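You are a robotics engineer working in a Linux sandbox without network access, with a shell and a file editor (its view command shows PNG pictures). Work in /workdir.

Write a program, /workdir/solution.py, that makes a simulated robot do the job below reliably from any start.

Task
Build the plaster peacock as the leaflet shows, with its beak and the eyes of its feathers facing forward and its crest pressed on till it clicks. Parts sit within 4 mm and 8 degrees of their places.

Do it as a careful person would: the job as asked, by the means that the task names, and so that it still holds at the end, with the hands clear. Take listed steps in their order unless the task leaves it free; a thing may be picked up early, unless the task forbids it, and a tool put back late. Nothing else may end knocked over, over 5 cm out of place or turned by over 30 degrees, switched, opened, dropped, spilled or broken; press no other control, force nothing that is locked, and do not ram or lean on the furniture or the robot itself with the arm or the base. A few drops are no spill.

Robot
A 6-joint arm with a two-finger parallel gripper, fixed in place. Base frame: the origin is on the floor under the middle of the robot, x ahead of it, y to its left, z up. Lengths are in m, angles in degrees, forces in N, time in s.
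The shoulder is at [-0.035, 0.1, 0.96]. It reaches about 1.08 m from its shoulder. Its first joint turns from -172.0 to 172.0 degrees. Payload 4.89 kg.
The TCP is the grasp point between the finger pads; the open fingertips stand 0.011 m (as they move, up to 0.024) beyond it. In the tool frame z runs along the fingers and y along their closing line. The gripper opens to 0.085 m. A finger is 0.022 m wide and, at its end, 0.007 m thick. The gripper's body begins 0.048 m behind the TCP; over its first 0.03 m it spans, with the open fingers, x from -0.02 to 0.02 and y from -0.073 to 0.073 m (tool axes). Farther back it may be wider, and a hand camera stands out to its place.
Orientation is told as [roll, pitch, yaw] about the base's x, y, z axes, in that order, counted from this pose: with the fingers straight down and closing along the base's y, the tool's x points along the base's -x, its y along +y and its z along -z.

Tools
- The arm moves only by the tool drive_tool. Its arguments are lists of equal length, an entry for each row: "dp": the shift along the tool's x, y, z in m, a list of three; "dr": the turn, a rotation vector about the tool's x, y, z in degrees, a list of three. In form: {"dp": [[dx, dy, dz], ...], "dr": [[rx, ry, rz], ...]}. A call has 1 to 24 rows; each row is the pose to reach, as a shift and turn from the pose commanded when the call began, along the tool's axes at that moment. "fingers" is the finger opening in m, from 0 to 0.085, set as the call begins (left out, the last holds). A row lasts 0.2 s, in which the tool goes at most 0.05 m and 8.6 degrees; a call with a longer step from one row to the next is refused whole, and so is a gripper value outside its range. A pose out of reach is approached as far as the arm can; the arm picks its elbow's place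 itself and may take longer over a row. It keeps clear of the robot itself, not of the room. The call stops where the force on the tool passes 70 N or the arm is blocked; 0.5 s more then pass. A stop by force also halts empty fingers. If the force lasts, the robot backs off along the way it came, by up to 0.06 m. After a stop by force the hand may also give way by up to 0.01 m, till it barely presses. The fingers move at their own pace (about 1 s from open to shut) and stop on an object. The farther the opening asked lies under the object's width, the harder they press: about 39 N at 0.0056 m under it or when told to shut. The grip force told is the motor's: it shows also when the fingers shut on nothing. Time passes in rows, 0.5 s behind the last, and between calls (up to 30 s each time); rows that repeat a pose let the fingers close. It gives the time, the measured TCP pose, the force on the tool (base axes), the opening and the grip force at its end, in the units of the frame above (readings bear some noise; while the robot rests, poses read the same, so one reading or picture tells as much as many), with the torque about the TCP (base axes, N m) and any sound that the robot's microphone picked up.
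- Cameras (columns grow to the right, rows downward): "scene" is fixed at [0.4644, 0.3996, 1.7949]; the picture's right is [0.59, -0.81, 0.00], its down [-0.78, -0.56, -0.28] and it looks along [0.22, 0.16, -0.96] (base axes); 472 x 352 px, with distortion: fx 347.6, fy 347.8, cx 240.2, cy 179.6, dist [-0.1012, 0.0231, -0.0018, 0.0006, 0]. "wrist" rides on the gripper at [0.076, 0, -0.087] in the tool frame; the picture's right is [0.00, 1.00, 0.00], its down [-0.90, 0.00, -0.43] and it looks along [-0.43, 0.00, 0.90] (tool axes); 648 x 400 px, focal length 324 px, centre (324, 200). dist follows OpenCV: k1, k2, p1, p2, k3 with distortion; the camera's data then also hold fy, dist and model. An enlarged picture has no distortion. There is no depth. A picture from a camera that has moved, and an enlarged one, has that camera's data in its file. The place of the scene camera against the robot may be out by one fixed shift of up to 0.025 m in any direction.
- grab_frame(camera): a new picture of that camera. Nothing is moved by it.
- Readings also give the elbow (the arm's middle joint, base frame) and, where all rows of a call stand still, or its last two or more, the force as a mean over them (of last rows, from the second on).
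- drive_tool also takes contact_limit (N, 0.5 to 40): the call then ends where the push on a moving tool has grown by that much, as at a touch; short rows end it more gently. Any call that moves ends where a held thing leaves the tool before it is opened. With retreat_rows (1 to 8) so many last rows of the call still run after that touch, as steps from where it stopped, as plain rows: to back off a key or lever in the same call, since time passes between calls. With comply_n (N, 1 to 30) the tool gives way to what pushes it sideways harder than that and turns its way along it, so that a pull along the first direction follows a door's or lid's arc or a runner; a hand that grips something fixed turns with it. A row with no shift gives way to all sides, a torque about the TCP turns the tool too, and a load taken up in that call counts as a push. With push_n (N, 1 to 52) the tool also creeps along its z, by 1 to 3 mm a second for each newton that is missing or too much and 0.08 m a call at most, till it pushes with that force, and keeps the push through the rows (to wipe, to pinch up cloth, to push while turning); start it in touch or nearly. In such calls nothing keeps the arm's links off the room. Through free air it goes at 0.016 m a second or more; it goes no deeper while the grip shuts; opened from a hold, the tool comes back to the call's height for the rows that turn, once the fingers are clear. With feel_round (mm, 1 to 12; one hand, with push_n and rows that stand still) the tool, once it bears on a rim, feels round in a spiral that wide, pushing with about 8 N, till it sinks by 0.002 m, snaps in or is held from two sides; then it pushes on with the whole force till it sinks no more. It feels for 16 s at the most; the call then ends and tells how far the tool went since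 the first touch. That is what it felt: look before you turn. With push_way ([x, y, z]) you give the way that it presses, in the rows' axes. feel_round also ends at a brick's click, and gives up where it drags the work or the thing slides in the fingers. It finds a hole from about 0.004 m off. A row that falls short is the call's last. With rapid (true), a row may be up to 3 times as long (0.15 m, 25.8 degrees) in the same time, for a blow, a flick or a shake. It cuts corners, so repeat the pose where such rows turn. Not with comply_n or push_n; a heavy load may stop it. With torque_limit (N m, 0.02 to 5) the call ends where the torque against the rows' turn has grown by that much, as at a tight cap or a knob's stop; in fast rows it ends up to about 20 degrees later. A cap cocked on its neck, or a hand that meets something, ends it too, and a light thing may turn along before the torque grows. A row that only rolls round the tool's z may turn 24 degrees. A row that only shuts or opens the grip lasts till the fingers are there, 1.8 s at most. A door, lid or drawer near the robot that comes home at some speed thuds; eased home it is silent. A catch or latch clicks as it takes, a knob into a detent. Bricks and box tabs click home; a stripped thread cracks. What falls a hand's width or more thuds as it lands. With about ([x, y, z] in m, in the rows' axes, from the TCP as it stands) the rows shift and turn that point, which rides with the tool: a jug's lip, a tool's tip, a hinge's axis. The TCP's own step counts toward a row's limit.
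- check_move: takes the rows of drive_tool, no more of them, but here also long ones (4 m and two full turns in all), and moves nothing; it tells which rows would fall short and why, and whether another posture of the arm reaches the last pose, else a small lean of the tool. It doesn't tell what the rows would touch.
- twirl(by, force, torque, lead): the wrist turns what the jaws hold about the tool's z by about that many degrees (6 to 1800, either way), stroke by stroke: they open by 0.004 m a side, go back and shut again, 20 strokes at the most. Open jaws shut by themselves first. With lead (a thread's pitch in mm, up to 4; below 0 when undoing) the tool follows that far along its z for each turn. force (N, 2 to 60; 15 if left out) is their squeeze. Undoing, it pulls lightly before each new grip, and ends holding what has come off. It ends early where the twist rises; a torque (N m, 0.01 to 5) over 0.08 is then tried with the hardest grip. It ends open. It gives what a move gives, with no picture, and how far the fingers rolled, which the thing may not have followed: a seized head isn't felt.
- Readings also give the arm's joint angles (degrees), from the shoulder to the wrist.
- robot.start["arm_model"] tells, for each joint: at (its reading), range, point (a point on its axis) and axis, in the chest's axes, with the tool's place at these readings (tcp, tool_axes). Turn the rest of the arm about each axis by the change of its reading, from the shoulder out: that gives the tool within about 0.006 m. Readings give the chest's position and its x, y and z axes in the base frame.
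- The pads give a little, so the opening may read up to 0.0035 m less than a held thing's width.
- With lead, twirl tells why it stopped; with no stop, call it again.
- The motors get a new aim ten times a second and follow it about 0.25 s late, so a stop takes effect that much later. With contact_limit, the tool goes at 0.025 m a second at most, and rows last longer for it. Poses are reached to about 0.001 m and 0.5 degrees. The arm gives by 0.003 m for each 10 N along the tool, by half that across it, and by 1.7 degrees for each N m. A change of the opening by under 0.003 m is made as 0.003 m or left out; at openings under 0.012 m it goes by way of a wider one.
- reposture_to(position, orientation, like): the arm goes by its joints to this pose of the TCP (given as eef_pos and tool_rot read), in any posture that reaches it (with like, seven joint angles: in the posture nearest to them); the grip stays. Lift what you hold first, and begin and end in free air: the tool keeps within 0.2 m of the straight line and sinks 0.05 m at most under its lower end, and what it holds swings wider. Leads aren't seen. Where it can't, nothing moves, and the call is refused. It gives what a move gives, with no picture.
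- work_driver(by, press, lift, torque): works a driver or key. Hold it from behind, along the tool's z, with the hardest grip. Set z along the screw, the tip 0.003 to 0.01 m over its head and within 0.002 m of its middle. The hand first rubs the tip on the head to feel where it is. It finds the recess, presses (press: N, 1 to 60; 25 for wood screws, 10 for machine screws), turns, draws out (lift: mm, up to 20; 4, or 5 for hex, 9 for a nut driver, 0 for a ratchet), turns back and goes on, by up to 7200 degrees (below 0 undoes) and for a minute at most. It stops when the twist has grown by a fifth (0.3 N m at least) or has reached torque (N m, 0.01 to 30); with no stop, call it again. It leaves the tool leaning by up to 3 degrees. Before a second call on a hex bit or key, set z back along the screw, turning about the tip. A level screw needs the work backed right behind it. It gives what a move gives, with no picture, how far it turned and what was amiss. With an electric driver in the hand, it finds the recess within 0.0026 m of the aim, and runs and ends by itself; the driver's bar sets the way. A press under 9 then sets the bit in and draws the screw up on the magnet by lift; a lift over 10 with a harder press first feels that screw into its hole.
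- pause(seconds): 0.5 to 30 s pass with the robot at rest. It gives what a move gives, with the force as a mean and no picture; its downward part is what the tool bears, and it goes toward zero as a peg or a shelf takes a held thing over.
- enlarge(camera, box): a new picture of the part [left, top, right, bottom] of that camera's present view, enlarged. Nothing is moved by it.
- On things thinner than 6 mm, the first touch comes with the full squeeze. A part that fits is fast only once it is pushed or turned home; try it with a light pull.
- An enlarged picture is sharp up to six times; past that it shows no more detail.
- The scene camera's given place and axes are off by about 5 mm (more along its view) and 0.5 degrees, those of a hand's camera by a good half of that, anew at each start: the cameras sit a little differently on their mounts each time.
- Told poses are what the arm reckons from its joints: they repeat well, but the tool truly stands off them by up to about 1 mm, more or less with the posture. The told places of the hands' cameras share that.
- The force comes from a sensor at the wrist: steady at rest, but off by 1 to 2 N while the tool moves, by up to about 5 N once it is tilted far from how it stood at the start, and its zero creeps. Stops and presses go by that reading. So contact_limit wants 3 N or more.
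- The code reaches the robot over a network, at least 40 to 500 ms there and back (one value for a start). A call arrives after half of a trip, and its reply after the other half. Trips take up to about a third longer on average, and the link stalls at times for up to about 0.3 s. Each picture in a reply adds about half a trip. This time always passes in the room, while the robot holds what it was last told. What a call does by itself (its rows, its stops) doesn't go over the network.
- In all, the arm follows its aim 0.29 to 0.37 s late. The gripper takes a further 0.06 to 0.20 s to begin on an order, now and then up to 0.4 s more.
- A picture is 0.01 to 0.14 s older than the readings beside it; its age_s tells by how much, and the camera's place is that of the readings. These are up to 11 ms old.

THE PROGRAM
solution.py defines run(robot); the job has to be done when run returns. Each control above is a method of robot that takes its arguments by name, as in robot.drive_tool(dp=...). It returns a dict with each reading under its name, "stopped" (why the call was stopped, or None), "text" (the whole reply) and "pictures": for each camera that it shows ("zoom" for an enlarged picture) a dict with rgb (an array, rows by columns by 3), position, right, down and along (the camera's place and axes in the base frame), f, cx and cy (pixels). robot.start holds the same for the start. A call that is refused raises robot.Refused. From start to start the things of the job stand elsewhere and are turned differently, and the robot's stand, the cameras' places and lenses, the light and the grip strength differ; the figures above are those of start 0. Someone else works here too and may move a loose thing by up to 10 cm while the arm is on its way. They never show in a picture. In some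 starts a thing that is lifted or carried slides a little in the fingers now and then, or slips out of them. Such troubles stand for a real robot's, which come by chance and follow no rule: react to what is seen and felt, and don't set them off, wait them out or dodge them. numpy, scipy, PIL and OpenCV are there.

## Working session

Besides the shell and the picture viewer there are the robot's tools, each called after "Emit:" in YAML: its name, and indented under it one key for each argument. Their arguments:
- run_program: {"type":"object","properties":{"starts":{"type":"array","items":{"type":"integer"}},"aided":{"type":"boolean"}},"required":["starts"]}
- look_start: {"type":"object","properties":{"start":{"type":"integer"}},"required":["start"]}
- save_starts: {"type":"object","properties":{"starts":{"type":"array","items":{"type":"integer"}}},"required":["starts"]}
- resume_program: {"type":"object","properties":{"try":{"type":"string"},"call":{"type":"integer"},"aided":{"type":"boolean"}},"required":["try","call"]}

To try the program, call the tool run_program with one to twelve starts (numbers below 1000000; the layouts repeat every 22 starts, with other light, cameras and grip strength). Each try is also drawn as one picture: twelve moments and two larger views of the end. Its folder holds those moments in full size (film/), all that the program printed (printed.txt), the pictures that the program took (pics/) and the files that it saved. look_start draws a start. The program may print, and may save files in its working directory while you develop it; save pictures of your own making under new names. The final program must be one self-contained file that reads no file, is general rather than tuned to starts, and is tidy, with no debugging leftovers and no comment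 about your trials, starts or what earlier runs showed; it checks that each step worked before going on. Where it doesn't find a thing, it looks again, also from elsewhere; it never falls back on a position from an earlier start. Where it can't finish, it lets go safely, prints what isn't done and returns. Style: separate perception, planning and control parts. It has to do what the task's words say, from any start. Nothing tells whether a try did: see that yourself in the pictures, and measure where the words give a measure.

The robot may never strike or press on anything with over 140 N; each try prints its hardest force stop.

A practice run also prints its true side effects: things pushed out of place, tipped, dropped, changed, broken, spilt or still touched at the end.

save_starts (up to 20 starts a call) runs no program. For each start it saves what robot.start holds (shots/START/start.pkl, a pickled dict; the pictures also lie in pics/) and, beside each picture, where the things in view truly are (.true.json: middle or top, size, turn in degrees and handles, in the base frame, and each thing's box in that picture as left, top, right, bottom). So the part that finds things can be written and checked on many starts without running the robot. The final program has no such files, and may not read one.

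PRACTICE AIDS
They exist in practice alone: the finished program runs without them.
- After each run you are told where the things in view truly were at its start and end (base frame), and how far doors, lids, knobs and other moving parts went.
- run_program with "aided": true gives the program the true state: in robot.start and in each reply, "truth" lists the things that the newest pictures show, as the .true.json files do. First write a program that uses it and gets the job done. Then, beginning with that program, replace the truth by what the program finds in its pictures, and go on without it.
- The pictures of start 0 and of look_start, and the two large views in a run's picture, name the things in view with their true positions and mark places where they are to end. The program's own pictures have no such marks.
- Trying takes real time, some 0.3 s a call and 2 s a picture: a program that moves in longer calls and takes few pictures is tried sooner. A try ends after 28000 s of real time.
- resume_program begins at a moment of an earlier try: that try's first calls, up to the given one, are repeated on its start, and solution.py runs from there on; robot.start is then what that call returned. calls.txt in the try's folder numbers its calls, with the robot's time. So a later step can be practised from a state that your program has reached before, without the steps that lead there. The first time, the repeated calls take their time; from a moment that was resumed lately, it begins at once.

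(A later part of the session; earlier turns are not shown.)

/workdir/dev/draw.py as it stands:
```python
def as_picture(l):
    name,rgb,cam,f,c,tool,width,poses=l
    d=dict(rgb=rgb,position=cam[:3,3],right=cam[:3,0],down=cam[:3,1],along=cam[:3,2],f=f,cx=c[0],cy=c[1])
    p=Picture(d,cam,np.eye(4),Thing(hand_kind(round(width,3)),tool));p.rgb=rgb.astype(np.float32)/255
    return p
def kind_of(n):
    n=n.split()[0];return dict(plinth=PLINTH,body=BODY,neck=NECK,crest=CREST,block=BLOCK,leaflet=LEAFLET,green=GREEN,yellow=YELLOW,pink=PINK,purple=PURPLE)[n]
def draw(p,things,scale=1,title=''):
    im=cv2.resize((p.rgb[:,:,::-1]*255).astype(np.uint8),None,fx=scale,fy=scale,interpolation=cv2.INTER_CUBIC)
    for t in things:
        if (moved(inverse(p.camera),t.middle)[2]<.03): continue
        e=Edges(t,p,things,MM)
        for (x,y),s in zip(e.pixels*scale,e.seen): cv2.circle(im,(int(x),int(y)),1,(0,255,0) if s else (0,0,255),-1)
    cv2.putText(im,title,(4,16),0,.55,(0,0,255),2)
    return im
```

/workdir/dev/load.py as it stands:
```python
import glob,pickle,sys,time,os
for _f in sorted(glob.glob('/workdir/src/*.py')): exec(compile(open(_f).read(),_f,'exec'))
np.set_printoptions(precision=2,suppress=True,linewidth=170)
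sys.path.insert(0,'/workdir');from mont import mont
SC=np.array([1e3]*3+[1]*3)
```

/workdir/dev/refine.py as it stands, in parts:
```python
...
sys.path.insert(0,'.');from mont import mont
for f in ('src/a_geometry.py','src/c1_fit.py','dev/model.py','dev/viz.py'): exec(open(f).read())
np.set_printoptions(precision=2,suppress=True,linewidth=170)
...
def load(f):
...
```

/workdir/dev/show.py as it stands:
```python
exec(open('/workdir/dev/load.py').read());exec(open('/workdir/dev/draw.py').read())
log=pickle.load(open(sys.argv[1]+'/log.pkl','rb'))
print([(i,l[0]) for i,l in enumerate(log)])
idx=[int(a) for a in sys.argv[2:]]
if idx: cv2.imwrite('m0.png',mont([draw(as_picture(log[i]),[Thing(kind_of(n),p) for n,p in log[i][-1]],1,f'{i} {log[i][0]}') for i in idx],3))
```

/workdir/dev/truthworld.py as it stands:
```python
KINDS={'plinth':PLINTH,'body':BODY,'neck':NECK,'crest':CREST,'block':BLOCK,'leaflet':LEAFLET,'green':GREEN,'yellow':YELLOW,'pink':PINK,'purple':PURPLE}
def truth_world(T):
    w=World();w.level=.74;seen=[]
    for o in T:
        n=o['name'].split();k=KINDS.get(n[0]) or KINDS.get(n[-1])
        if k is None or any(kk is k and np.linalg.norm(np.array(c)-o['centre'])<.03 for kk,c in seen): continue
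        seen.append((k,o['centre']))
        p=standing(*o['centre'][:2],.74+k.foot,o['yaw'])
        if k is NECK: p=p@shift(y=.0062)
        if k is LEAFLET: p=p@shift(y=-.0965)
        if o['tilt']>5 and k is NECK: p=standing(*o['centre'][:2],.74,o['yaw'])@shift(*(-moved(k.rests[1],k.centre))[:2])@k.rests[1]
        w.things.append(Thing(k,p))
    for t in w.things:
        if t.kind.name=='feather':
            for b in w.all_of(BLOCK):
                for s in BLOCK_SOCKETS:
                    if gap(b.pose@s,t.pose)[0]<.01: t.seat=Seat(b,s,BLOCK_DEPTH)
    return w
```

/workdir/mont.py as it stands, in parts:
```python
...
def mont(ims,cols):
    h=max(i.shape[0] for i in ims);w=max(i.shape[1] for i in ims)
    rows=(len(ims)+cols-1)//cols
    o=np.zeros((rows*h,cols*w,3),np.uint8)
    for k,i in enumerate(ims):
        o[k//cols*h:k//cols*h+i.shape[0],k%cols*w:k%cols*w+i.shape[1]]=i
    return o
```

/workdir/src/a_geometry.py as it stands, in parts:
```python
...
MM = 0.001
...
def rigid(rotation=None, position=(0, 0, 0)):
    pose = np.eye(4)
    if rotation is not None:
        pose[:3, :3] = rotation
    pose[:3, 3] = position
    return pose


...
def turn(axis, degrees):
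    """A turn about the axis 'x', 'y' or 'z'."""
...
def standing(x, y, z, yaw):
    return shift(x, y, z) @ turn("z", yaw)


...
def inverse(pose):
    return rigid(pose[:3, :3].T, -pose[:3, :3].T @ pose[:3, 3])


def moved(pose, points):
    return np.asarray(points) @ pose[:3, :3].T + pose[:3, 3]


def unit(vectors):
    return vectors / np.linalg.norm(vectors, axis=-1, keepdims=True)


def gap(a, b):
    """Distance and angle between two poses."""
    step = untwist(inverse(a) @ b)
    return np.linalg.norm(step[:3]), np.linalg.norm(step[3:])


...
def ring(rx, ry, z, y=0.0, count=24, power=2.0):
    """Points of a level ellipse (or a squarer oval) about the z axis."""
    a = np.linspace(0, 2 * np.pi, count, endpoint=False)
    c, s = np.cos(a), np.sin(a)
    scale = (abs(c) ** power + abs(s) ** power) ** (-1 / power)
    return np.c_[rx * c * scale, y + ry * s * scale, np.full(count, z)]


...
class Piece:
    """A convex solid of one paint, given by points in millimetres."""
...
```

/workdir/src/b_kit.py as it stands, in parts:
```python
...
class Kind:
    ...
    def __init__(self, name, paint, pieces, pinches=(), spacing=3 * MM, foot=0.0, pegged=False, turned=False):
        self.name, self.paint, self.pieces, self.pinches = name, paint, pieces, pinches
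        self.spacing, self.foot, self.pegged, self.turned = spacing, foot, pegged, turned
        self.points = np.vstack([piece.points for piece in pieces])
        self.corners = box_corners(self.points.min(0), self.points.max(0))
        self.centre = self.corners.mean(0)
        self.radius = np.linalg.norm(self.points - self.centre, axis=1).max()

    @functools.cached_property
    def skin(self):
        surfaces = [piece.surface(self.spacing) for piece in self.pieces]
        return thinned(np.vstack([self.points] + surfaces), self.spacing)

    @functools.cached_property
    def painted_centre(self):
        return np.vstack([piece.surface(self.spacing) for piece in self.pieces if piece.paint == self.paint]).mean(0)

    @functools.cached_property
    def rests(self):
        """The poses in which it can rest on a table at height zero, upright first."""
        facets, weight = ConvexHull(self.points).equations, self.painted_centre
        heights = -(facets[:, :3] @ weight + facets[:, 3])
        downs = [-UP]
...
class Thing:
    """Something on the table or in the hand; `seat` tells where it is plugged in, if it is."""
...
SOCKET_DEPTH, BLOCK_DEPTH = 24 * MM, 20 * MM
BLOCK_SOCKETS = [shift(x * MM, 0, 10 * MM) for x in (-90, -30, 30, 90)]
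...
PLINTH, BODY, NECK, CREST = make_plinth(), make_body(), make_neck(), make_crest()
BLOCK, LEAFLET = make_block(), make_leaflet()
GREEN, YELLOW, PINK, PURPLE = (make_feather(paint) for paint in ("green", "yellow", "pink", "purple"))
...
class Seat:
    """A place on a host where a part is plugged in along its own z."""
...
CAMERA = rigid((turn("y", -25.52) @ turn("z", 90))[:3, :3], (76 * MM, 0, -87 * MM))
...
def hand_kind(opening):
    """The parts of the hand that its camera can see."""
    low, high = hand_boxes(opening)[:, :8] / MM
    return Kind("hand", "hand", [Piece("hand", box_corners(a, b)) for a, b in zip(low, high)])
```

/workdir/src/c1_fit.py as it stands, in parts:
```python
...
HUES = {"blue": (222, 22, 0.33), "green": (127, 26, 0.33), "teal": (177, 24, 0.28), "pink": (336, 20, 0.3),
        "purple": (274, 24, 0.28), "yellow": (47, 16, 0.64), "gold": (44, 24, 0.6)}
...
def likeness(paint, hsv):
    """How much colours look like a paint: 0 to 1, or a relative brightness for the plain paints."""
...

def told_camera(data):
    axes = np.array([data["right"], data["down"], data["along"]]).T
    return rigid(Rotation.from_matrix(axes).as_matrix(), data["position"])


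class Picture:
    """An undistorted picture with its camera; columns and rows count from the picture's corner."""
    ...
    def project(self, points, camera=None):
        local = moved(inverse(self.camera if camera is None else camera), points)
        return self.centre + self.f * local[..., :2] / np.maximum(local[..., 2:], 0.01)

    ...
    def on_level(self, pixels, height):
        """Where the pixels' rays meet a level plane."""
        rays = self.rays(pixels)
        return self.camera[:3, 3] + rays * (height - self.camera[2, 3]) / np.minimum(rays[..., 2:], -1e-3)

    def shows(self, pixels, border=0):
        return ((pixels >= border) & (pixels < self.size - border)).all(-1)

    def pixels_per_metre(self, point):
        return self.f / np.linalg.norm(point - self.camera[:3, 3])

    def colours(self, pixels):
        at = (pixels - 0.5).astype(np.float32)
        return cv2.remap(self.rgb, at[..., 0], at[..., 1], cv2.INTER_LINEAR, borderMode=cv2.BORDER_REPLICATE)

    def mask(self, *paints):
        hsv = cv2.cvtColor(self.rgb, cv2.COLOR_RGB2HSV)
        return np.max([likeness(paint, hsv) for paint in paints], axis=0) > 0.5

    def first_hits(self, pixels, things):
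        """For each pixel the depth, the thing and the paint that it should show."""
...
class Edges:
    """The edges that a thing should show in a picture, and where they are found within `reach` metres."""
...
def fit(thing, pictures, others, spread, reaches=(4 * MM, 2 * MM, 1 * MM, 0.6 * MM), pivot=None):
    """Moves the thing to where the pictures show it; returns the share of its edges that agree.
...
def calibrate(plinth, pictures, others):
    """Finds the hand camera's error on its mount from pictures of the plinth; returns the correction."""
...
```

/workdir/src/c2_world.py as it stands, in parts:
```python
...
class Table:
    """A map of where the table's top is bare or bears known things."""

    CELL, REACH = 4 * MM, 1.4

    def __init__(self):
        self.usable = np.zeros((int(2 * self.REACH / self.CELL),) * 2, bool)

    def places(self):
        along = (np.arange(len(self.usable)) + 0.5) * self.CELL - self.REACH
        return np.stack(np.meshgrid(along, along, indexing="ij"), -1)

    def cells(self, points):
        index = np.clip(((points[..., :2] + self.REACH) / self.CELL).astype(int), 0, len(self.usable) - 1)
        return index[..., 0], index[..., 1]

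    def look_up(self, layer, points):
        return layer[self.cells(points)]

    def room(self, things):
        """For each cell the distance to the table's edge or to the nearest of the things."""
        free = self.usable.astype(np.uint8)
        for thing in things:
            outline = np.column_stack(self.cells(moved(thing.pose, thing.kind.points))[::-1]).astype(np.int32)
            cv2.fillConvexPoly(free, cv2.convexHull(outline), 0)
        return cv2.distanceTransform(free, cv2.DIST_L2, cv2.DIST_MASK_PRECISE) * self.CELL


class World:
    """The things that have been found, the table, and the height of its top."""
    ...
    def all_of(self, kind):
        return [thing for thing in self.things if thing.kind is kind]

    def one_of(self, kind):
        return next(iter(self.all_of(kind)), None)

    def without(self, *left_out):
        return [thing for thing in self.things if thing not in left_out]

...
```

```bash
cd /workdir; cat runs/014_start2/printed.txt | cut -c1-230 | grep -v 'inhand -\|inhand 8\|inhand 16'; python dev/show.py runs/014_start2
```

```text
cal [-0.22 -1.1  -5.01  0.1   0.12 -0.05] [545.99 679.76 741.23]
take body 0 5.68 tool in part [ 0.  0. 32. -0. -0. 90.]
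   fit body [-1.25  0.    0.85 -0.08  0.03  0.21] 0.97 
 down None [ 0.57 -0.77 -0.32  0.07  0.08 -0.29]
 shut 3.0 asked 47.7['finger_force: 17.5'] F [-0.58 -0.17  0.7 ] w 49.5
   fit body [-0.76  0.33  0.48 -0.1   0.04  0.1 ] 0.93 
 lift None
      inhand 0 0.94 [-0.16 -0.04  0.1   0.22  0.07  0.11]
   fit plinth [-1.04 -0.08  0.2   0.01 -0.04 -0.01] 0.84 (not kept)
      inhand 0 0.83 [-0.34  0.18  0.27 -0.06 -0.11 -0.54]
 at3 off [ 0.21 -0.04 12.95  0.17 -0.38  0.14] F [ 0.04 -0.64  0.7 ] w 49.5
 pushed True off [-0.51 -0.23  0.26 -0.13  0.02  0.14] F [0.11 0.16 1.5 ] w 49.5
 pushed 10 True off [-0.17 -0.1   0.26 -0.13  0.02  0.14] F [-0.61 -0.18  1.5 ] w 49.5
['finger_force: 17.0', 'stopped in row 10: the force on the tool changed by as much ']
   fit body [-0.04 -1.09 -0.77 -0.28  0.11 -0.57] 0.82 (not kept)
   fit body [ 0.09 -1.03 -0.98 -0.11 -0.34 -0.68] 0.95 (not kept)
take neck 0 5.8 tool in part [ 0. -1. 78. -0. -0. 90.]
   fit neck [-1.42 -0.73 -0.08  0.07 -0.07 -0.2 ] 0.97 
 down None [-1.04 -0.51 -0.06 -0.23 -0.37 -0.1 ]
 shut 3.0 asked 14.4['finger_force: 16.6'] F [ 0.01 -0.43  0.71] w 17.5
   fit neck [ 0.16 -0.21  0.03  0.19 -0.77  0.06] 0.96 
 lift None
      inhand 0 0.95 [ 0.04  0.   -0.06 -0.04 -0.01 -0.19]
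   fit body [ 0.3  -0.67 -0.78  0.39 -0.07 -0.88] 0.86 
      inhand 0 0.89 [-0.52  0.13  0.55  0.07  0.37  0.1 ]
 at3 off [-0.63  0.77 20.89 -0.11  0.01  0.3 ] F [-0.17 -0.25  0.4 ] w 17.5
 pushed True off [-0.02  0.23 -0.51  0.09  0.01  0.3 ] F [-0.61 -0.18  0.9 ] w 17.5
 pushed 10 True off [-0.35  0.45 -0.51  0.09  0.01  0.3 ] F [-0.81 -0.29  1.3 ] w 17.5
['finger_force: 16.7', 'stopped in row 11: the force on the tool changed by as much ']
   fit neck [-0.37 -0.89  0.09 -0.64  0.23 -0.38] 0.75 (not kept)
   fit neck [ 0.27 -0.16 -0.54 -0.42  0.06  0.97] 0.97 (not kept)
take crest 0 5.23 tool in part [ 0.15  0.   31.   -0.   -0.   90.  ]
   fit crest [0. 0. 0. 0. 0. 0.] 0.0 
 down None [ 0.38  0.08  0.03 -0.2  -0.3  -0.3 ]
 shut 3.0 asked 14.6['finger_force: 0.1'] F [-0.38  0.13  0.81] w 15.2
   fit crest [0. 0. 0. 0. 0. 0.] 0.0 
 lift None
      inhand 0 0.0 [-0.  0.  0. -0. -0.  0.]
   fit neck [ 0.17  0.52 -0.27  0.11  0.64  1.13] 0.84 
      inhand 0 0.0 [ 0. -0.  0. -0.  0.  0.]
 at3 off [-0.04  0.15 10.43 -0.17 -0.07 -0.14] F [0.15 0.7  0.89] w 15.2
 pushed False off [ 0.42  0.58 -6.88  0.33 -0.26 -0.15] F [-0.18  0.65  3.59] w 15.2
 pushed 8 True off [ 0.47  0.86 -6.88  0.33 -0.16 -0.15] F [-0.08  0.07  2.6 ] w 15.2
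['finger_force: 0.2', 'stopped in row 9: the force on the tool changed by as much a']
   fit crest [ 0.  0.  0. -0.  0. -0.] 0.0 (not kept)
 pushed 12 True off [ 0.54  1.05 -6.89  0.33 -0.16 -0.15] F [-0.42  0.3   2.6 ] w 15.2
['finger_force: 0.0', 'stopped in row 11: the force on the tool changed by as much ']
   fit crest [0. 0. 0. 0. 0. 0.] 0.0 (not kept)
 pushed 16 True off [ 0.6   0.92 -6.98  0.33 -0.16 -0.15] F [-0.72  0.64  3.8 ] w 15.2
['finger_force: 0.1', 'stopped in row 16: the force on the tool changed by as much ']
   fit crest [ 0.  0.  0. -0. -0.  0.] 0.0 (not kept)
 pushed 20 True off [ 0.63  0.7  -7.08  0.33 -0.16 -0.15] F [-0.19  0.34  4.  ] w 15.2
['finger_force: 0.3', 'stopped in row 19: the force on the tool changed by as much ']
   fit crest [ 0.  0.  0. -0. -0. -0.] 0.0 (not kept)
 pushed 25 True off [ 0.46  0.78 -6.68  0.53 -0.26 -0.05] F [-0.45 -0.09  4.9 ] w 10.7
['finger_force: 2.1', 'stopped in row 22: the force on the tool changed by as much ']
   fit crest [ 0.  0.  0. -0.  0. -0.] 0.0 (not kept)
   fit crest [ 0.  0.  0. -0. -0. -0.] 0.0 (not kept)
   fit body [ 0.59  1.41  0.37  0.59 -1.08  1.18] 0.97 (not kept)
   fit neck [ 0.2  -0.3   3.57  2.08 -0.44 -0.01] 0.81 (not kept)
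   fit crest [-0.31  0.82 -1.84 -2.16 -0.84 -0.  ] 0.04 (not kept)
   fit body [ 0.39  0.47  0.45 -1.22  1.13  1.25] 0.95 (not kept)
   fit neck [ 0.66  0.56  0.31 -0.66 -1.43 -0.92] 0.99 (not kept)
   fit crest [ 0.  0.  0. -0. -0. -0.] 0.0 (not kept)
[(0, 'hover body'), (1, 'gripped'), (2, 'lifted'), (3, 'hover seat'), (4, '3mm'), (5, 'pushed'), (6, 'released'), (7, 'hover neck'), (8, 'gripped'), (9, 'lifted'), (10, 'hover seat'), (11, '3mm'), (12, 'pushed'), (13, 'released'), (14, 'hover crest'), (15, 'gripped'), (16, 'lifted'), (17, 'hover seat'), (18, '3mm'), (19, 'pushed'), (20, 'pushed'), (21, 'pushed'), (22, 'pushed'), (23, 'pushed'), (24, 'released'), (25, 'end'), (26, 'end')]
```

```bash
cd /workdir; cat > src/c3_find.py <<'E'


# ============================================================================
# Perception: finding things in pictures
# ============================================================================

Blob = namedtuple("Blob", "pixel area")


def silhouettes(picture, things, paints=None):
    """Where the things should show, with a narrow border; with `paints` only these pieces and the printed leaflet."""
    mask = np.zeros(picture.size[::-1], np.uint8)
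    for thing in things + picture.hand:
        border = min(int(6 * MM * picture.pixels_per_metre(thing.middle)) + 2, 24)
        for piece in thing.kind.pieces:
            points = moved(thing.pose, piece.points)
            ahead = moved(inverse(picture.camera), points)[:, 2].mean() > 0.01
            if ahead and (paints is None or piece.paint in paints or thing.kind is LEAFLET):
                outline = cv2.convexHull(picture.project(points).astype(np.int32))
                cv2.fillConvexPoly(mask, outline, 1)
                cv2.polylines(mask, [outline], True, 1, border)
    return mask > 0


def strange_blobs(picture, paint, things):
    """Patches of a paint that none of the things accounts for, the largest first."""
    mask = (picture.mask(paint) & ~silhouettes(picture, things, HUES)).astype(np.uint8)
    mask = cv2.morphologyEx(mask, cv2.MORPH_OPEN, np.ones((2, 2), np.uint8), anchor=(0, 0))
    _, _, stats, centres = cv2.connectedComponentsWithStats(mask)
    blobs = [Blob(centre + 1.5, area) for centre, area in zip(centres[1:], stats[1:, cv2.CC_STAT_AREA]) if area > 11]
    return sorted(blobs, key=lambda blob: -blob.area)


def sightings(picture, kind, world):
    """Points over the table where a patch of paint could be a thing of this kind, the likeliest first."""
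    found = []
    for blob in strange_blobs(picture, kind.paint, world.things):
        point = picture.on_level(blob.pixel, world.level + kind.painted_centre[2] / 2)
        share = blob.area / picture.pixels_per_metre(point) ** 2 / kind.painted_area
        if 0.2 < share < 4 and world.table.look_up(world.table.outline, point) and picture.shows(blob.pixel, 8):
            found.append((abs(math.log(share)), point))
    return [point for _, point in sorted(found, key=lambda pair: pair[0])]


class Patch:
    """A coarse grid of pixels round a point, for comparing guesses at a thing with what the picture shows."""

    def __init__(self, picture, kind, point, others):
        self.picture, self.kind = picture, kind
        half = 1.25 * kind.radius * picture.pixels_per_metre(point)
        grid = np.linspace(-half, half, 44)
        pixels = picture.project(point) + np.stack(np.meshgrid(grid, grid), -1).reshape(-1, 2)
        pixels = pixels[picture.shows(pixels)]
        self.depths, owners, paints = picture.first_hits(pixels, others + picture.hand)
        hsv = cv2.cvtColor(picture.colours(pixels[None]), cv2.COLOR_RGB2HSV)[0]
        self.pixels = pixels
        self.seen = {piece.paint: shows_paint(piece.paint, hsv) for piece in kind.pieces}
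        taken = silhouettes(picture, others, HUES)[tuple(pixels.astype(int).T[::-1])]
        self.free = ~taken
        self.own = self.seen[kind.paint] & self.free

    def paints(self, pose):
        depths, _, paints = self.picture.first_hits(self.pixels, [Thing(self.kind, pose)])
        return np.where(depths < self.depths, paints, "")

    def centred(self, pose):
        """The pose shifted over the table till its paint lies where the picture has it."""
        drawn = (self.paints(pose) == self.kind.paint) & self.free
        if not drawn.any() or not self.own.any():
            return pose
        height = moved(pose, self.kind.painted_centre)[2]
        here, there = (self.picture.on_level(self.pixels[mask].mean(0), height) for mask in (drawn, self.own))
        return rigid(position=there - here) @ pose

    def agreement(self, pose):
        """From 0 to 1: how well the paints of the thing at this pose match the picture."""
        paints, hits, totals = self.paints(pose), [], []
        for paint, seen in self.seen.items():
            drawn = paints == paint
            hits.append((drawn & seen).sum())
            totals.append((drawn | self.own).sum() if paint == self.kind.paint else drawn.sum())
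        weights = np.sqrt(totals)
        return (weights * hits / np.maximum(totals, 1)).sum() / max(weights.sum(), 1)


def on_table(thing, pictures, others, reaches=(6 * MM, 3 * MM, 1.5 * MM, 1 * MM), spread=8 * MM):
    """Fits a thing that rests on something level; returns the share of its edges that agree."""
    upright = thing.kind.turned and abs(thing.pose[2, 2]) > 0.9
    spreads = (spread, spread, 0.4 * MM, 0.3, 0.3, 0.01 if upright else 8)
    return fit(thing, pictures, others, spreads, reaches, rigid(position=thing.middle))


def recognise(kind, picture, point, level, others):
    """The thing of this kind that shows round a point, resting at a level, and its score from 0 to 1."""
    patch, pixel, guesses = Patch(picture, kind, point, others), picture.project(point), []
    for rest in kind.rests[:1] if kind is PLINTH else kind.rests:
        for yaw in range(0, 15 if kind.turned and abs(rest[2, 2]) > 0.9 else 360, 15):
            pose = standing(0, 0, level, yaw) @ rest
            centre = moved(pose, kind.painted_centre)
            pose = patch.centred(rigid(position=picture.on_level(pixel, centre[2]) - centre) @ pose)
            guesses.append((patch.agreement(pose), pose))
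    guesses.sort(key=lambda guess: -guess[0])
    tried, results = [], []
    for _, pose in guesses:
        if len(tried) < 4 and all(gap(pose, other)[1] > 40 for other in tried):
            tried.append(pose)
            thing = Thing(kind, pose)
            share = on_table(thing, [picture], others)
            results.append((thing, (share + patch.agreement(thing.pose)) / 2))
    return max(results, key=lambda result: result[1])


def find_plinth(pictures):
    """The plinth, from pictures taken at several places; None if it is in fewer than two of them."""
    marks = [(blob, picture) for picture in pictures for blob in strange_blobs(picture, PLINTH.paint, [])[:3]]
    pairs = sorted(itertools.combinations(marks, 2), key=lambda pair: -min(blob.area for blob, _ in pair))
    for (blob, picture), (other_blob, other) in pairs:
        if other is picture:
            continue
        rays = np.c_[picture.rays(blob.pixel), -other.rays(other_blob.pixel)]
        base = other.camera[:3, 3] - picture.camera[:3, 3]
        depths = np.linalg.lstsq(rays, base, rcond=None)[0]
        share = blob.area * (depths[0] / picture.f) ** 2 / PLINTH.painted_area
        if np.linalg.norm(rays @ depths - base) > 20 * MM or depths.min() < 0.1 or not 0.25 < share < 3:
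            continue
        point = picture.camera[:3, 3] + rays[:, 0] * depths[0]
        plinth, _ = recognise(PLINTH, picture, point, point[2] - PLINTH.painted_centre[2], [])
        spread = (20 * MM, 20 * MM, 20 * MM, 0.01, 0.01, 8)
        fit(plinth, pictures, [], spread, np.array([16, 12, 8, 5, 3]) * MM)
        if Patch(picture, PLINTH, point, []).agreement(plinth.pose) > 0.6:
            return plinth
    return None


def map_table(world, pictures):
    """Learns the table's colour round the plinth and marks where its top is; returns each picture's bare pixels."""
    table = world.table
    places = np.dstack([table.places(), np.full(table.usable.shape, world.level)])
    around = abs(np.linalg.norm(places - world.one_of(PLINTH).pose[:3, 3], axis=-1) - 0.17) < 0.04
    seen, bare, masks = np.zeros_like(around), np.zeros_like(around), []
    for picture in pictures:
        pixels = picture.project(places)
        cells = tuple(np.clip(pixels, 0, picture.size - 1).astype(int).transpose(2, 0, 1)[::-1])
        visible = picture.shows(pixels) & ~silhouettes(picture, world.things)[cells]
        hsv = cv2.cvtColor(picture.rgb, cv2.COLOR_RGB2HSV)
        samples = hsv[cells][visible & around]
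        if len(samples) > 200:
            hue, saturation, _ = np.median(samples[samples[:, 1] >= np.median(samples[:, 1])], axis=0)
        masks.append((abs(hsv[..., 0] - hue) < 16) & (hsv[..., 1] > 0.62 * saturation))
        seen, bare = seen | visible, bare | (visible & masks[-1][cells])
    speck = np.ones((4, 4), np.uint8)
    _, labels = cv2.connectedComponents(cv2.morphologyEx(bare.astype(np.uint8), cv2.MORPH_OPEN, speck))
    top = np.isin(labels, labels[around & (labels > 0)])
    outline = np.zeros(top.shape, np.uint8)
    cv2.fillConvexPoly(outline, cv2.convexHull(np.argwhere(top)[:, ::-1].astype(np.int32)), 1)
    table.outline = outline > 0
    table.usable = table.outline & (cv2.morphologyEx((seen & ~bare).astype(np.uint8), cv2.MORPH_OPEN, speck) == 0)
    return masks


def find_leaflet(world, pictures, bare_masks):
    """The leaflet, by the edges of its board against the bare table; None if there are none such."""
    table, corners = world.table, LEAFLET.pieces[0].points
    width, up = corners[:, 0].max(), unit(corners[corners[:, 2].argmax()] * (0, 1, 1))
    rim = [((x, 0, 0), up) for x in np.linspace(-0.95, 0.95, 20) * width]
    rim += [(up * along + (side * width, 0, 0), (-side, 0, 0)) for along in np.linspace(0.02, 0.16, 8) for side in (-1, 1)]
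    points, inward = (np.array(column, float) for column in zip(*rim))
    probes = np.stack([points + 13 * MM * inward, points - 13 * MM * inward])
    edge = cv2.morphologyEx(table.usable.astype(np.uint8), cv2.MORPH_GRADIENT, np.ones((3, 3), np.uint8)) > 0
    edge[1::2] = edge[:, 1::2] = False
    feet = np.c_[table.places()[edge], np.full(edge.sum(), world.level)]
    open_masks = [~silhouettes(picture, world.things) for picture in pictures]
    best, best_pose = 0.0, None
    for yaw in range(0, 360, 3):
        places = feet[table.look_up(table.outline, feet + moved(turn("z", yaw), (0, 0.06, 0)))]
        scores = np.zeros(len(places))
        for picture, bare, clear in zip(pictures, bare_masks, open_masks):
            pixels = picture.project(places[:, None, None] + moved(turn("z", yaw), probes))
            columns, rows = np.moveaxis(np.clip(pixels, 0, picture.size - 1).astype(int), -1, 0)
            valid, is_bare = (picture.shows(pixels) & clear[rows, columns]).all(1), bare[rows, columns]
            scores += (valid & ~is_bare[:, 0] & is_bare[:, 1]).mean(1) - (valid & is_bare[:, 0]).mean(1)
        if scores.max(initial=0) > best:
            best, best_pose = scores.max(), standing(*places[scores.argmax()], yaw)
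    if best < 0.6:
        return None
    leaflet = Thing(LEAFLET, best_pose)
    on_table(leaflet, pictures, world.things, np.array([16, 10, 6]) * MM)
    return leaflet


def seat_in_blocks(world, pictures):
    """Seats the standing feathers in their drying blocks, which are looked for under them where need be."""
    for feather in [thing for thing in world.things if thing.kind.name == "feather" and thing.pose[2, 2] > 0.9]:
        if feather.seat:
            continue
        if not block_seat(world, feather):
            tried = []
            for socket, yaw in itertools.product(BLOCK_SOCKETS, (0, 90)):
                block = Thing(BLOCK, feather.pose @ turn("z", yaw) @ inverse(socket))
                share = on_table(block, pictures, world.things, np.array([14, 8, 4, 3]) * MM)
                holds = np.linalg.norm((block.pose @ socket - feather.pose)[:3, 3]) < 10 * MM
                tried.append((share * holds, block))
            share, block = max(tried, key=lambda pair: pair[0])
            if share > 0.55:
                overlapped = [old for old in world.all_of(BLOCK) if gap(old.pose, block.pose)[0] < 0.12]
                world.things = world.without(*overlapped) + [block]
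        feather.seat = block_seat(world, feather)


def block_seat(world, feather):
    seats = (Seat(block, socket, BLOCK_DEPTH) for block in world.all_of(BLOCK) for socket in BLOCK_SOCKETS)
    return next((seat for seat in seats if gap(seat.pose, feather.pose)[0] < 10 * MM), None)
E
python - <<'E'
s=open('src/c1_fit.py').read()
s=s.replace('''def told_camera(data):''','''def shows_paint(paint, hsv):
    return likeness(paint, hsv) > (1.2 if paint == "dark" else 0.5)


def told_camera(data):''')
s=s.replace('''    def mask(self, *paints):
        hsv = cv2.cvtColor(self.rgb, cv2.COLOR_RGB2HSV)
        return np.max([likeness(paint, hsv) for paint in paints], axis=0) > 0.5
''','''    def mask(self, paint):
        return shows_paint(paint, cv2.cvtColor(self.rgb, cv2.COLOR_RGB2HSV))
''')
open('src/c1_fit.py','w').write(s)
s=open('src/b_kit.py').read()
s=s.replace('''    @functools.cached_property
    def rests(self):''','''    @functools.cached_property
    def painted_area(self):
        """The area that its paint covers in a picture, as a mean over all sides."""
        return ConvexHull(np.vstack([piece.points for piece in self.pieces if piece.paint == self.paint])).area / 4

    @functools.cached_property
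    def rests(self):''')
open('src/b_kit.py','w').write(s)
s=open('src/c2_world.py').read()
s=s.replace('''"""A map of where the table's top is bare or bears known things."""''','''"""Maps of the table's top: its outline, and where it is bare or bears known things."""''')
s=s.replace("        self.usable = np.zeros(","        self.outline = self.usable = np.zeros(")
open('src/c2_world.py','w').write(s)
E
cat > dev/t7.py <<'E'
exec(open('/workdir/dev/load.py').read());exec(open('/workdir/dev/truthworld.py').read());exec(open('/workdir/dev/draw.py').read())
def pose(e,r): return rigid(Rotation.from_euler("xyz", r, degrees=True).as_matrix() * (-1, 1, -1), e)
def P(l,c=np.eye(4)): n,e,r,d=l;return Picture(d,pose(e,r)@CAMERA,c,Thing(hand_kind(.085),pose(e,r)))
def err(t,W):
    o=min(W.all_of(t.kind),key=lambda o:np.linalg.norm(o.middle-t.middle));return '%.0fmm %.0fdeg'%(np.linalg.norm(o.middle-t.middle)*1e3,gap(o.pose,t.pose)[1])
ims=[]
for s in [int(a) for a in sys.argv[1:]] or (0,2,5,7,8,11,13,14,16,17,19,21):
    T,log=pickle.load(open(f'data/{s}.pkl','rb'));W=truth_world(list(T.values()) if isinstance(T,dict) else T)
    t0=time.time();wide=[P(l) for l in log if l[0]=='wide'];w=World()
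    pl=find_plinth(wide)
    if not pl: print(s,'NO PLINTH');continue
    w.things.append(pl);w.level=pl.pose[2,3];print(s,'plinth',err(pl,W),'level %.3f'%w.level,'%.1fs'%(time.time()-t0),end=' ')
    c=calibrate(pl,[P(l) for l in log if l[0]=='plinth'],[]);w.level=pl.pose[2,3];print('->',err(pl,W),end=' ')
    wide=[P(l,c) for l in log if l[0]=='wide'];over=[P(l,c) for l in log if l[0]=='over']
    t0=time.time();m=map_table(w,wide);lf=find_leaflet(w,wide,m);print('leaflet',lf and err(lf,W),'%.1fs'%(time.time()-t0))
    if lf: w.things.append(lf)
    for pw,po in zip(wide,over):
        for k,n in ((PINK,2),(PURPLE,1),(YELLOW,2),(GREEN,2),(BODY,1),(NECK,1),(CREST,1)):
            for pt in sightings(pw,k,w)[:4]:
                if len(w.all_of(k))>=n or not po.shows(po.project(pt),20): continue
                t0=time.time();t,sc=recognise(k,po,pt,w.level,w.things)
                print('    ',t,'%.2f'%sc,err(t,W),'up %.1f'%t.pose[2,2],'%.1fs'%(time.time()-t0),'' if sc>.7 else 'REJ')
                if sc>.7: w.things.append(t)
    t0=time.time();seat_in_blocks(w,wide);print('   blocks',[err(b,W) for b in w.all_of(BLOCK)],sum(bool(t.seat) for t in w.things),len(w.things),'%.1fs'%(time.time()-t0))
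    map_table(w,wide)
    ims+= [draw(wide[1],w.things,1,str(s)),cv2.cvtColor(((w.table.usable*1+w.table.outline*1)*120).astype(np.uint8)[300:,300:],cv2.COLOR_GRAY2BGR)]
cv2.imwrite('m0.png',mont(ims,4))
E
python dev/t7.py 0 2 8
```

```text
0 plinth 6mm 0deg level 0.738 0.3s -> 0mm 0deg leaflet 5mm 1deg 1.4s
     pink feather 0.81 2mm 0deg up 1.0 0.2s 
     purple feather 0.79 2mm 2deg up 1.0 0.2s 
     yellow feather 0.20 124mm 92deg up 0.0 0.2s REJ
     yellow feather 0.82 2mm 0deg up 1.0 0.2s 
     yellow feather 0.04 44mm 178deg up 1.0 0.1s REJ
     green feather 0.24 314mm 152deg up 1.0 0.2s REJ
     body 0.79 1mm 1deg up 1.0 0.7s 
     neck 0.68 4mm 23deg up 1.0 0.3s REJ
     crest 0.76 3mm 162deg up 1.0 0.1s 
     pink feather 0.69 3mm 180deg up 1.0 0.2s REJ
     yellow feather 0.74 1mm 2deg up 1.0 0.2s 
     green feather 0.32 117mm 114deg up 0.0 0.2s REJ
     green feather 0.31 103mm 128deg up -0.0 0.2s REJ
     pink feather 0.84 2mm 1deg up 1.0 0.2s 
   blocks ['1mm 1deg', '1mm 1deg'] 5 11 0.9s
2 plinth 93mm 180deg level 0.741 0.3s -> 85mm 180deg leaflet 5mm 1deg 1.9s
     pink feather 0.85 2mm 1deg up 1.0 0.2s 
     purple feather 0.63 2mm 179deg up 1.0 0.2s REJ
     yellow feather 0.80 2mm 1deg up 1.0 0.2s 
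     body 0.22 419mm 180deg up -1.0 0.7s REJ
     neck 0.80 2mm 2deg up 1.0 0.3s 
     crest 0.84 2mm 47deg up 1.0 0.1s 
     pink feather 0.65 3mm 180deg up 1.0 0.2s REJ
     yellow feather 0.67 2mm 179deg up 1.0 0.2s REJ
     green feather 0.37 136mm 114deg up 0.0 0.2s REJ
     green feather 0.38 137mm 114deg up 0.0 0.2s REJ
     body 0.89 2mm 0deg up 1.0 0.7s 
     yellow feather 0.75 2mm 2deg up 1.0 0.2s 
   blocks ['1mm 0deg', '3mm 1deg'] 3 10 0.9s
8 plinth 88mm 178deg level 0.735 0.3s -> 85mm 179deg leaflet 6mm 2deg 2.3s
     pink feather 0.75 3mm 177deg up 1.0 0.2s 
     purple feather 0.90 3mm 1deg up 1.0 0.2s 
     yellow feather 0.85 3mm 0deg up 1.0 0.2s 
     green feather 0.21 308mm 86deg up 1.0 0.2s REJ
     body 0.87 2mm 0deg up 1.0 0.9s 
     crest 0.71 4mm 174deg up 0.1 0.1s 
     pink feather 0.84 5mm 0deg up 1.0 0.2s 
     yellow feather 0.83 3mm 1deg up 1.0 0.2s 
     green feather 0.25 101mm 162deg up 0.0 0.2s REJ
     green feather 0.19 94mm 120deg up 0.0 0.2s REJ
     neck 0.79 5mm 84deg up -0.0 0.3s 
     green feather 0.47 118mm 135deg up -0.0 0.2s REJ
     green feather 0.36 102mm 115deg up 0.0 0.2s REJ
   blocks ['3mm 180deg', '3mm 1deg'] 5 12 1.0s
```

View /workdir/m0.png

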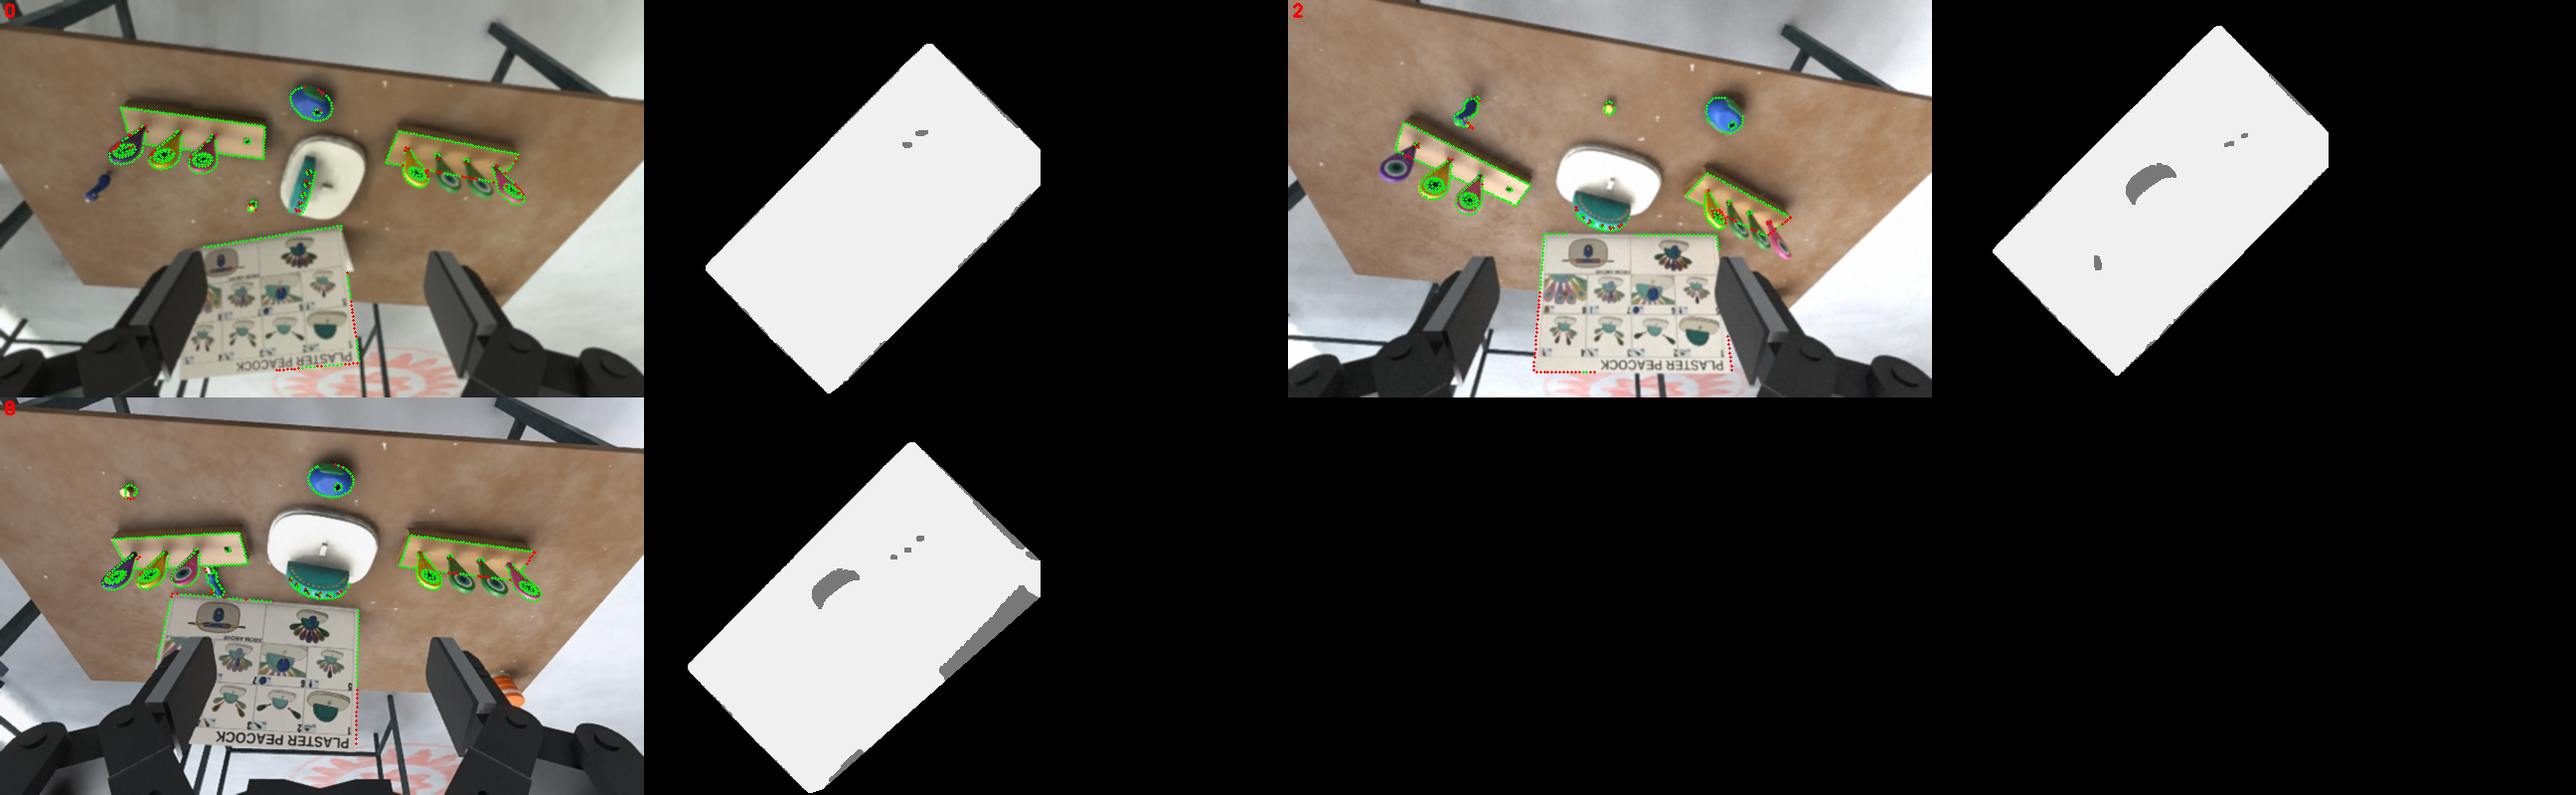

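```bash
cd /workdir; cat > dev/slab.py <<'E'
exec(open('/workdir/dev/load.py').read());exec(open('/workdir/dev/truthworld.py').read());exec(open('/workdir/dev/draw.py').read())
def pose(e,r): return rigid(Rotation.from_euler("xyz", r, degrees=True).as_matrix() * (-1, 1, -1), e)
def P(l,c=np.eye(4)): n,e,r,d=l;return Picture(d,pose(e,r)@CAMERA,c,Thing(hand_kind(.085),pose(e,r)))
S=[]
for s in (0,2,5,7,8,11,13,14,16,17,19,21):
    T,log=pickle.load(open(f'data/{s}.pkl','rb'));W=truth_world(list(T.values()) if isinstance(T,dict) else T);pl=W.one_of(PLINTH)
    pics=[P(l) for l in log if l[0]=='plinth'];c=calibrate(pl,pics,W.things)
    for p in pics+[P(l,c) for l in log if l[0]=='over']: S.append((p,pl,W))
def pts(x): return np.vstack([ring(x[0]-x[5],x[1]-x[5],0,count=96,power=x[2]),ring(x[0],x[1],x[3],count=96,power=x[2]),ring(x[0]-x[4],x[1]-x[4],23,count=96,power=x[2])])
x=np.array([105.5,78,3.3,10,3.5,0.])
for reach in (3,2,1.5):
    PLINTH.pieces[2]=Piece('white',pts(x))
    E=[]
    for p,pl,W in S:
        e=Edges(pl,p,W.things,reach*MM);m=(e.paints=='white')&e.seen;E.append((p,pl,e.found[m],e.scale,e.points[m],(e.paints=='white').sum()))
    def res(x):
        q=pts(x)*MM;out=[]
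        for p,pl,f,sc,_,_ in E:
            h=cv2.convexHull(p.project(moved(pl.pose,q)).astype(np.float32))
            out+=[cv2.pointPolygonTest(h,(float(a),float(b)),True)/sc*1e3 for a,b in f]
        return np.array(out)
    r=least_squares(res,x,loss='cauchy',f_scale=.4,diff_step=None,x_scale=1,jac=lambda x:np.stack([(res(x+d)-res(x))/.1 for d in np.eye(6)*.1],1),max_nfev=10);x=r.x
    print(x,np.percentile(abs(r.fun),[50,75,90,97]),len(r.fun),sum(e[5] for e in E))
Q=np.vstack([e[4] for e in E]);a=np.degrees(np.arctan2(abs(Q[:,1]),abs(Q[:,0])))
for lo in range(0,90,10): 
    print(lo,[ '%.2f/%d'%(np.median(r.fun[m]),m.sum()) if (m:=(a>=lo)&(a<lo+10)&(Q[:,2]>=z0)&(Q[:,2]<z1)).any() else '-' for z0,z1 in ((-1,.002),(.002,.02),(.02,1))])
cv2.imwrite('m0.png',mont([draw(S[i][0],[S[i][1]]) for i in (0,2,9,12,17,20,26,35,44)],3))
E
python dev/slab.py
```

```text
[104.96  78.02   3.    13.19   4.83   0.21] [0.56 1.28 2.35 3.51] 7299 7887
[105.07  78.05   3.    12.88   4.92   0.26] [0.56 1.27 2.31 3.51] 7111 7677
[105.11  78.07   3.    12.74   4.95   0.3 ] [0.56 1.26 2.29 3.47] 7084 7656
0 ['-0.40/309', '-0.32/161', '0.26/510']
10 ['-0.20/312', '-0.18/174', '0.23/488']
20 ['-0.21/326', '-0.06/214', '0.18/442']
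30 ['0.18/306', '0.03/262', '-0.00/342']
40 ['0.23/274', '0.17/329', '-0.24/225']
50 ['0.41/254', '0.08/329', '-0.66/131']
60 ['0.34/229', '0.05/289', '-0.83/107']
70 ['0.34/212', '0.02/242', '-0.70/92']
80 ['0.25/194', '-0.00/247', '-0.69/84']
```

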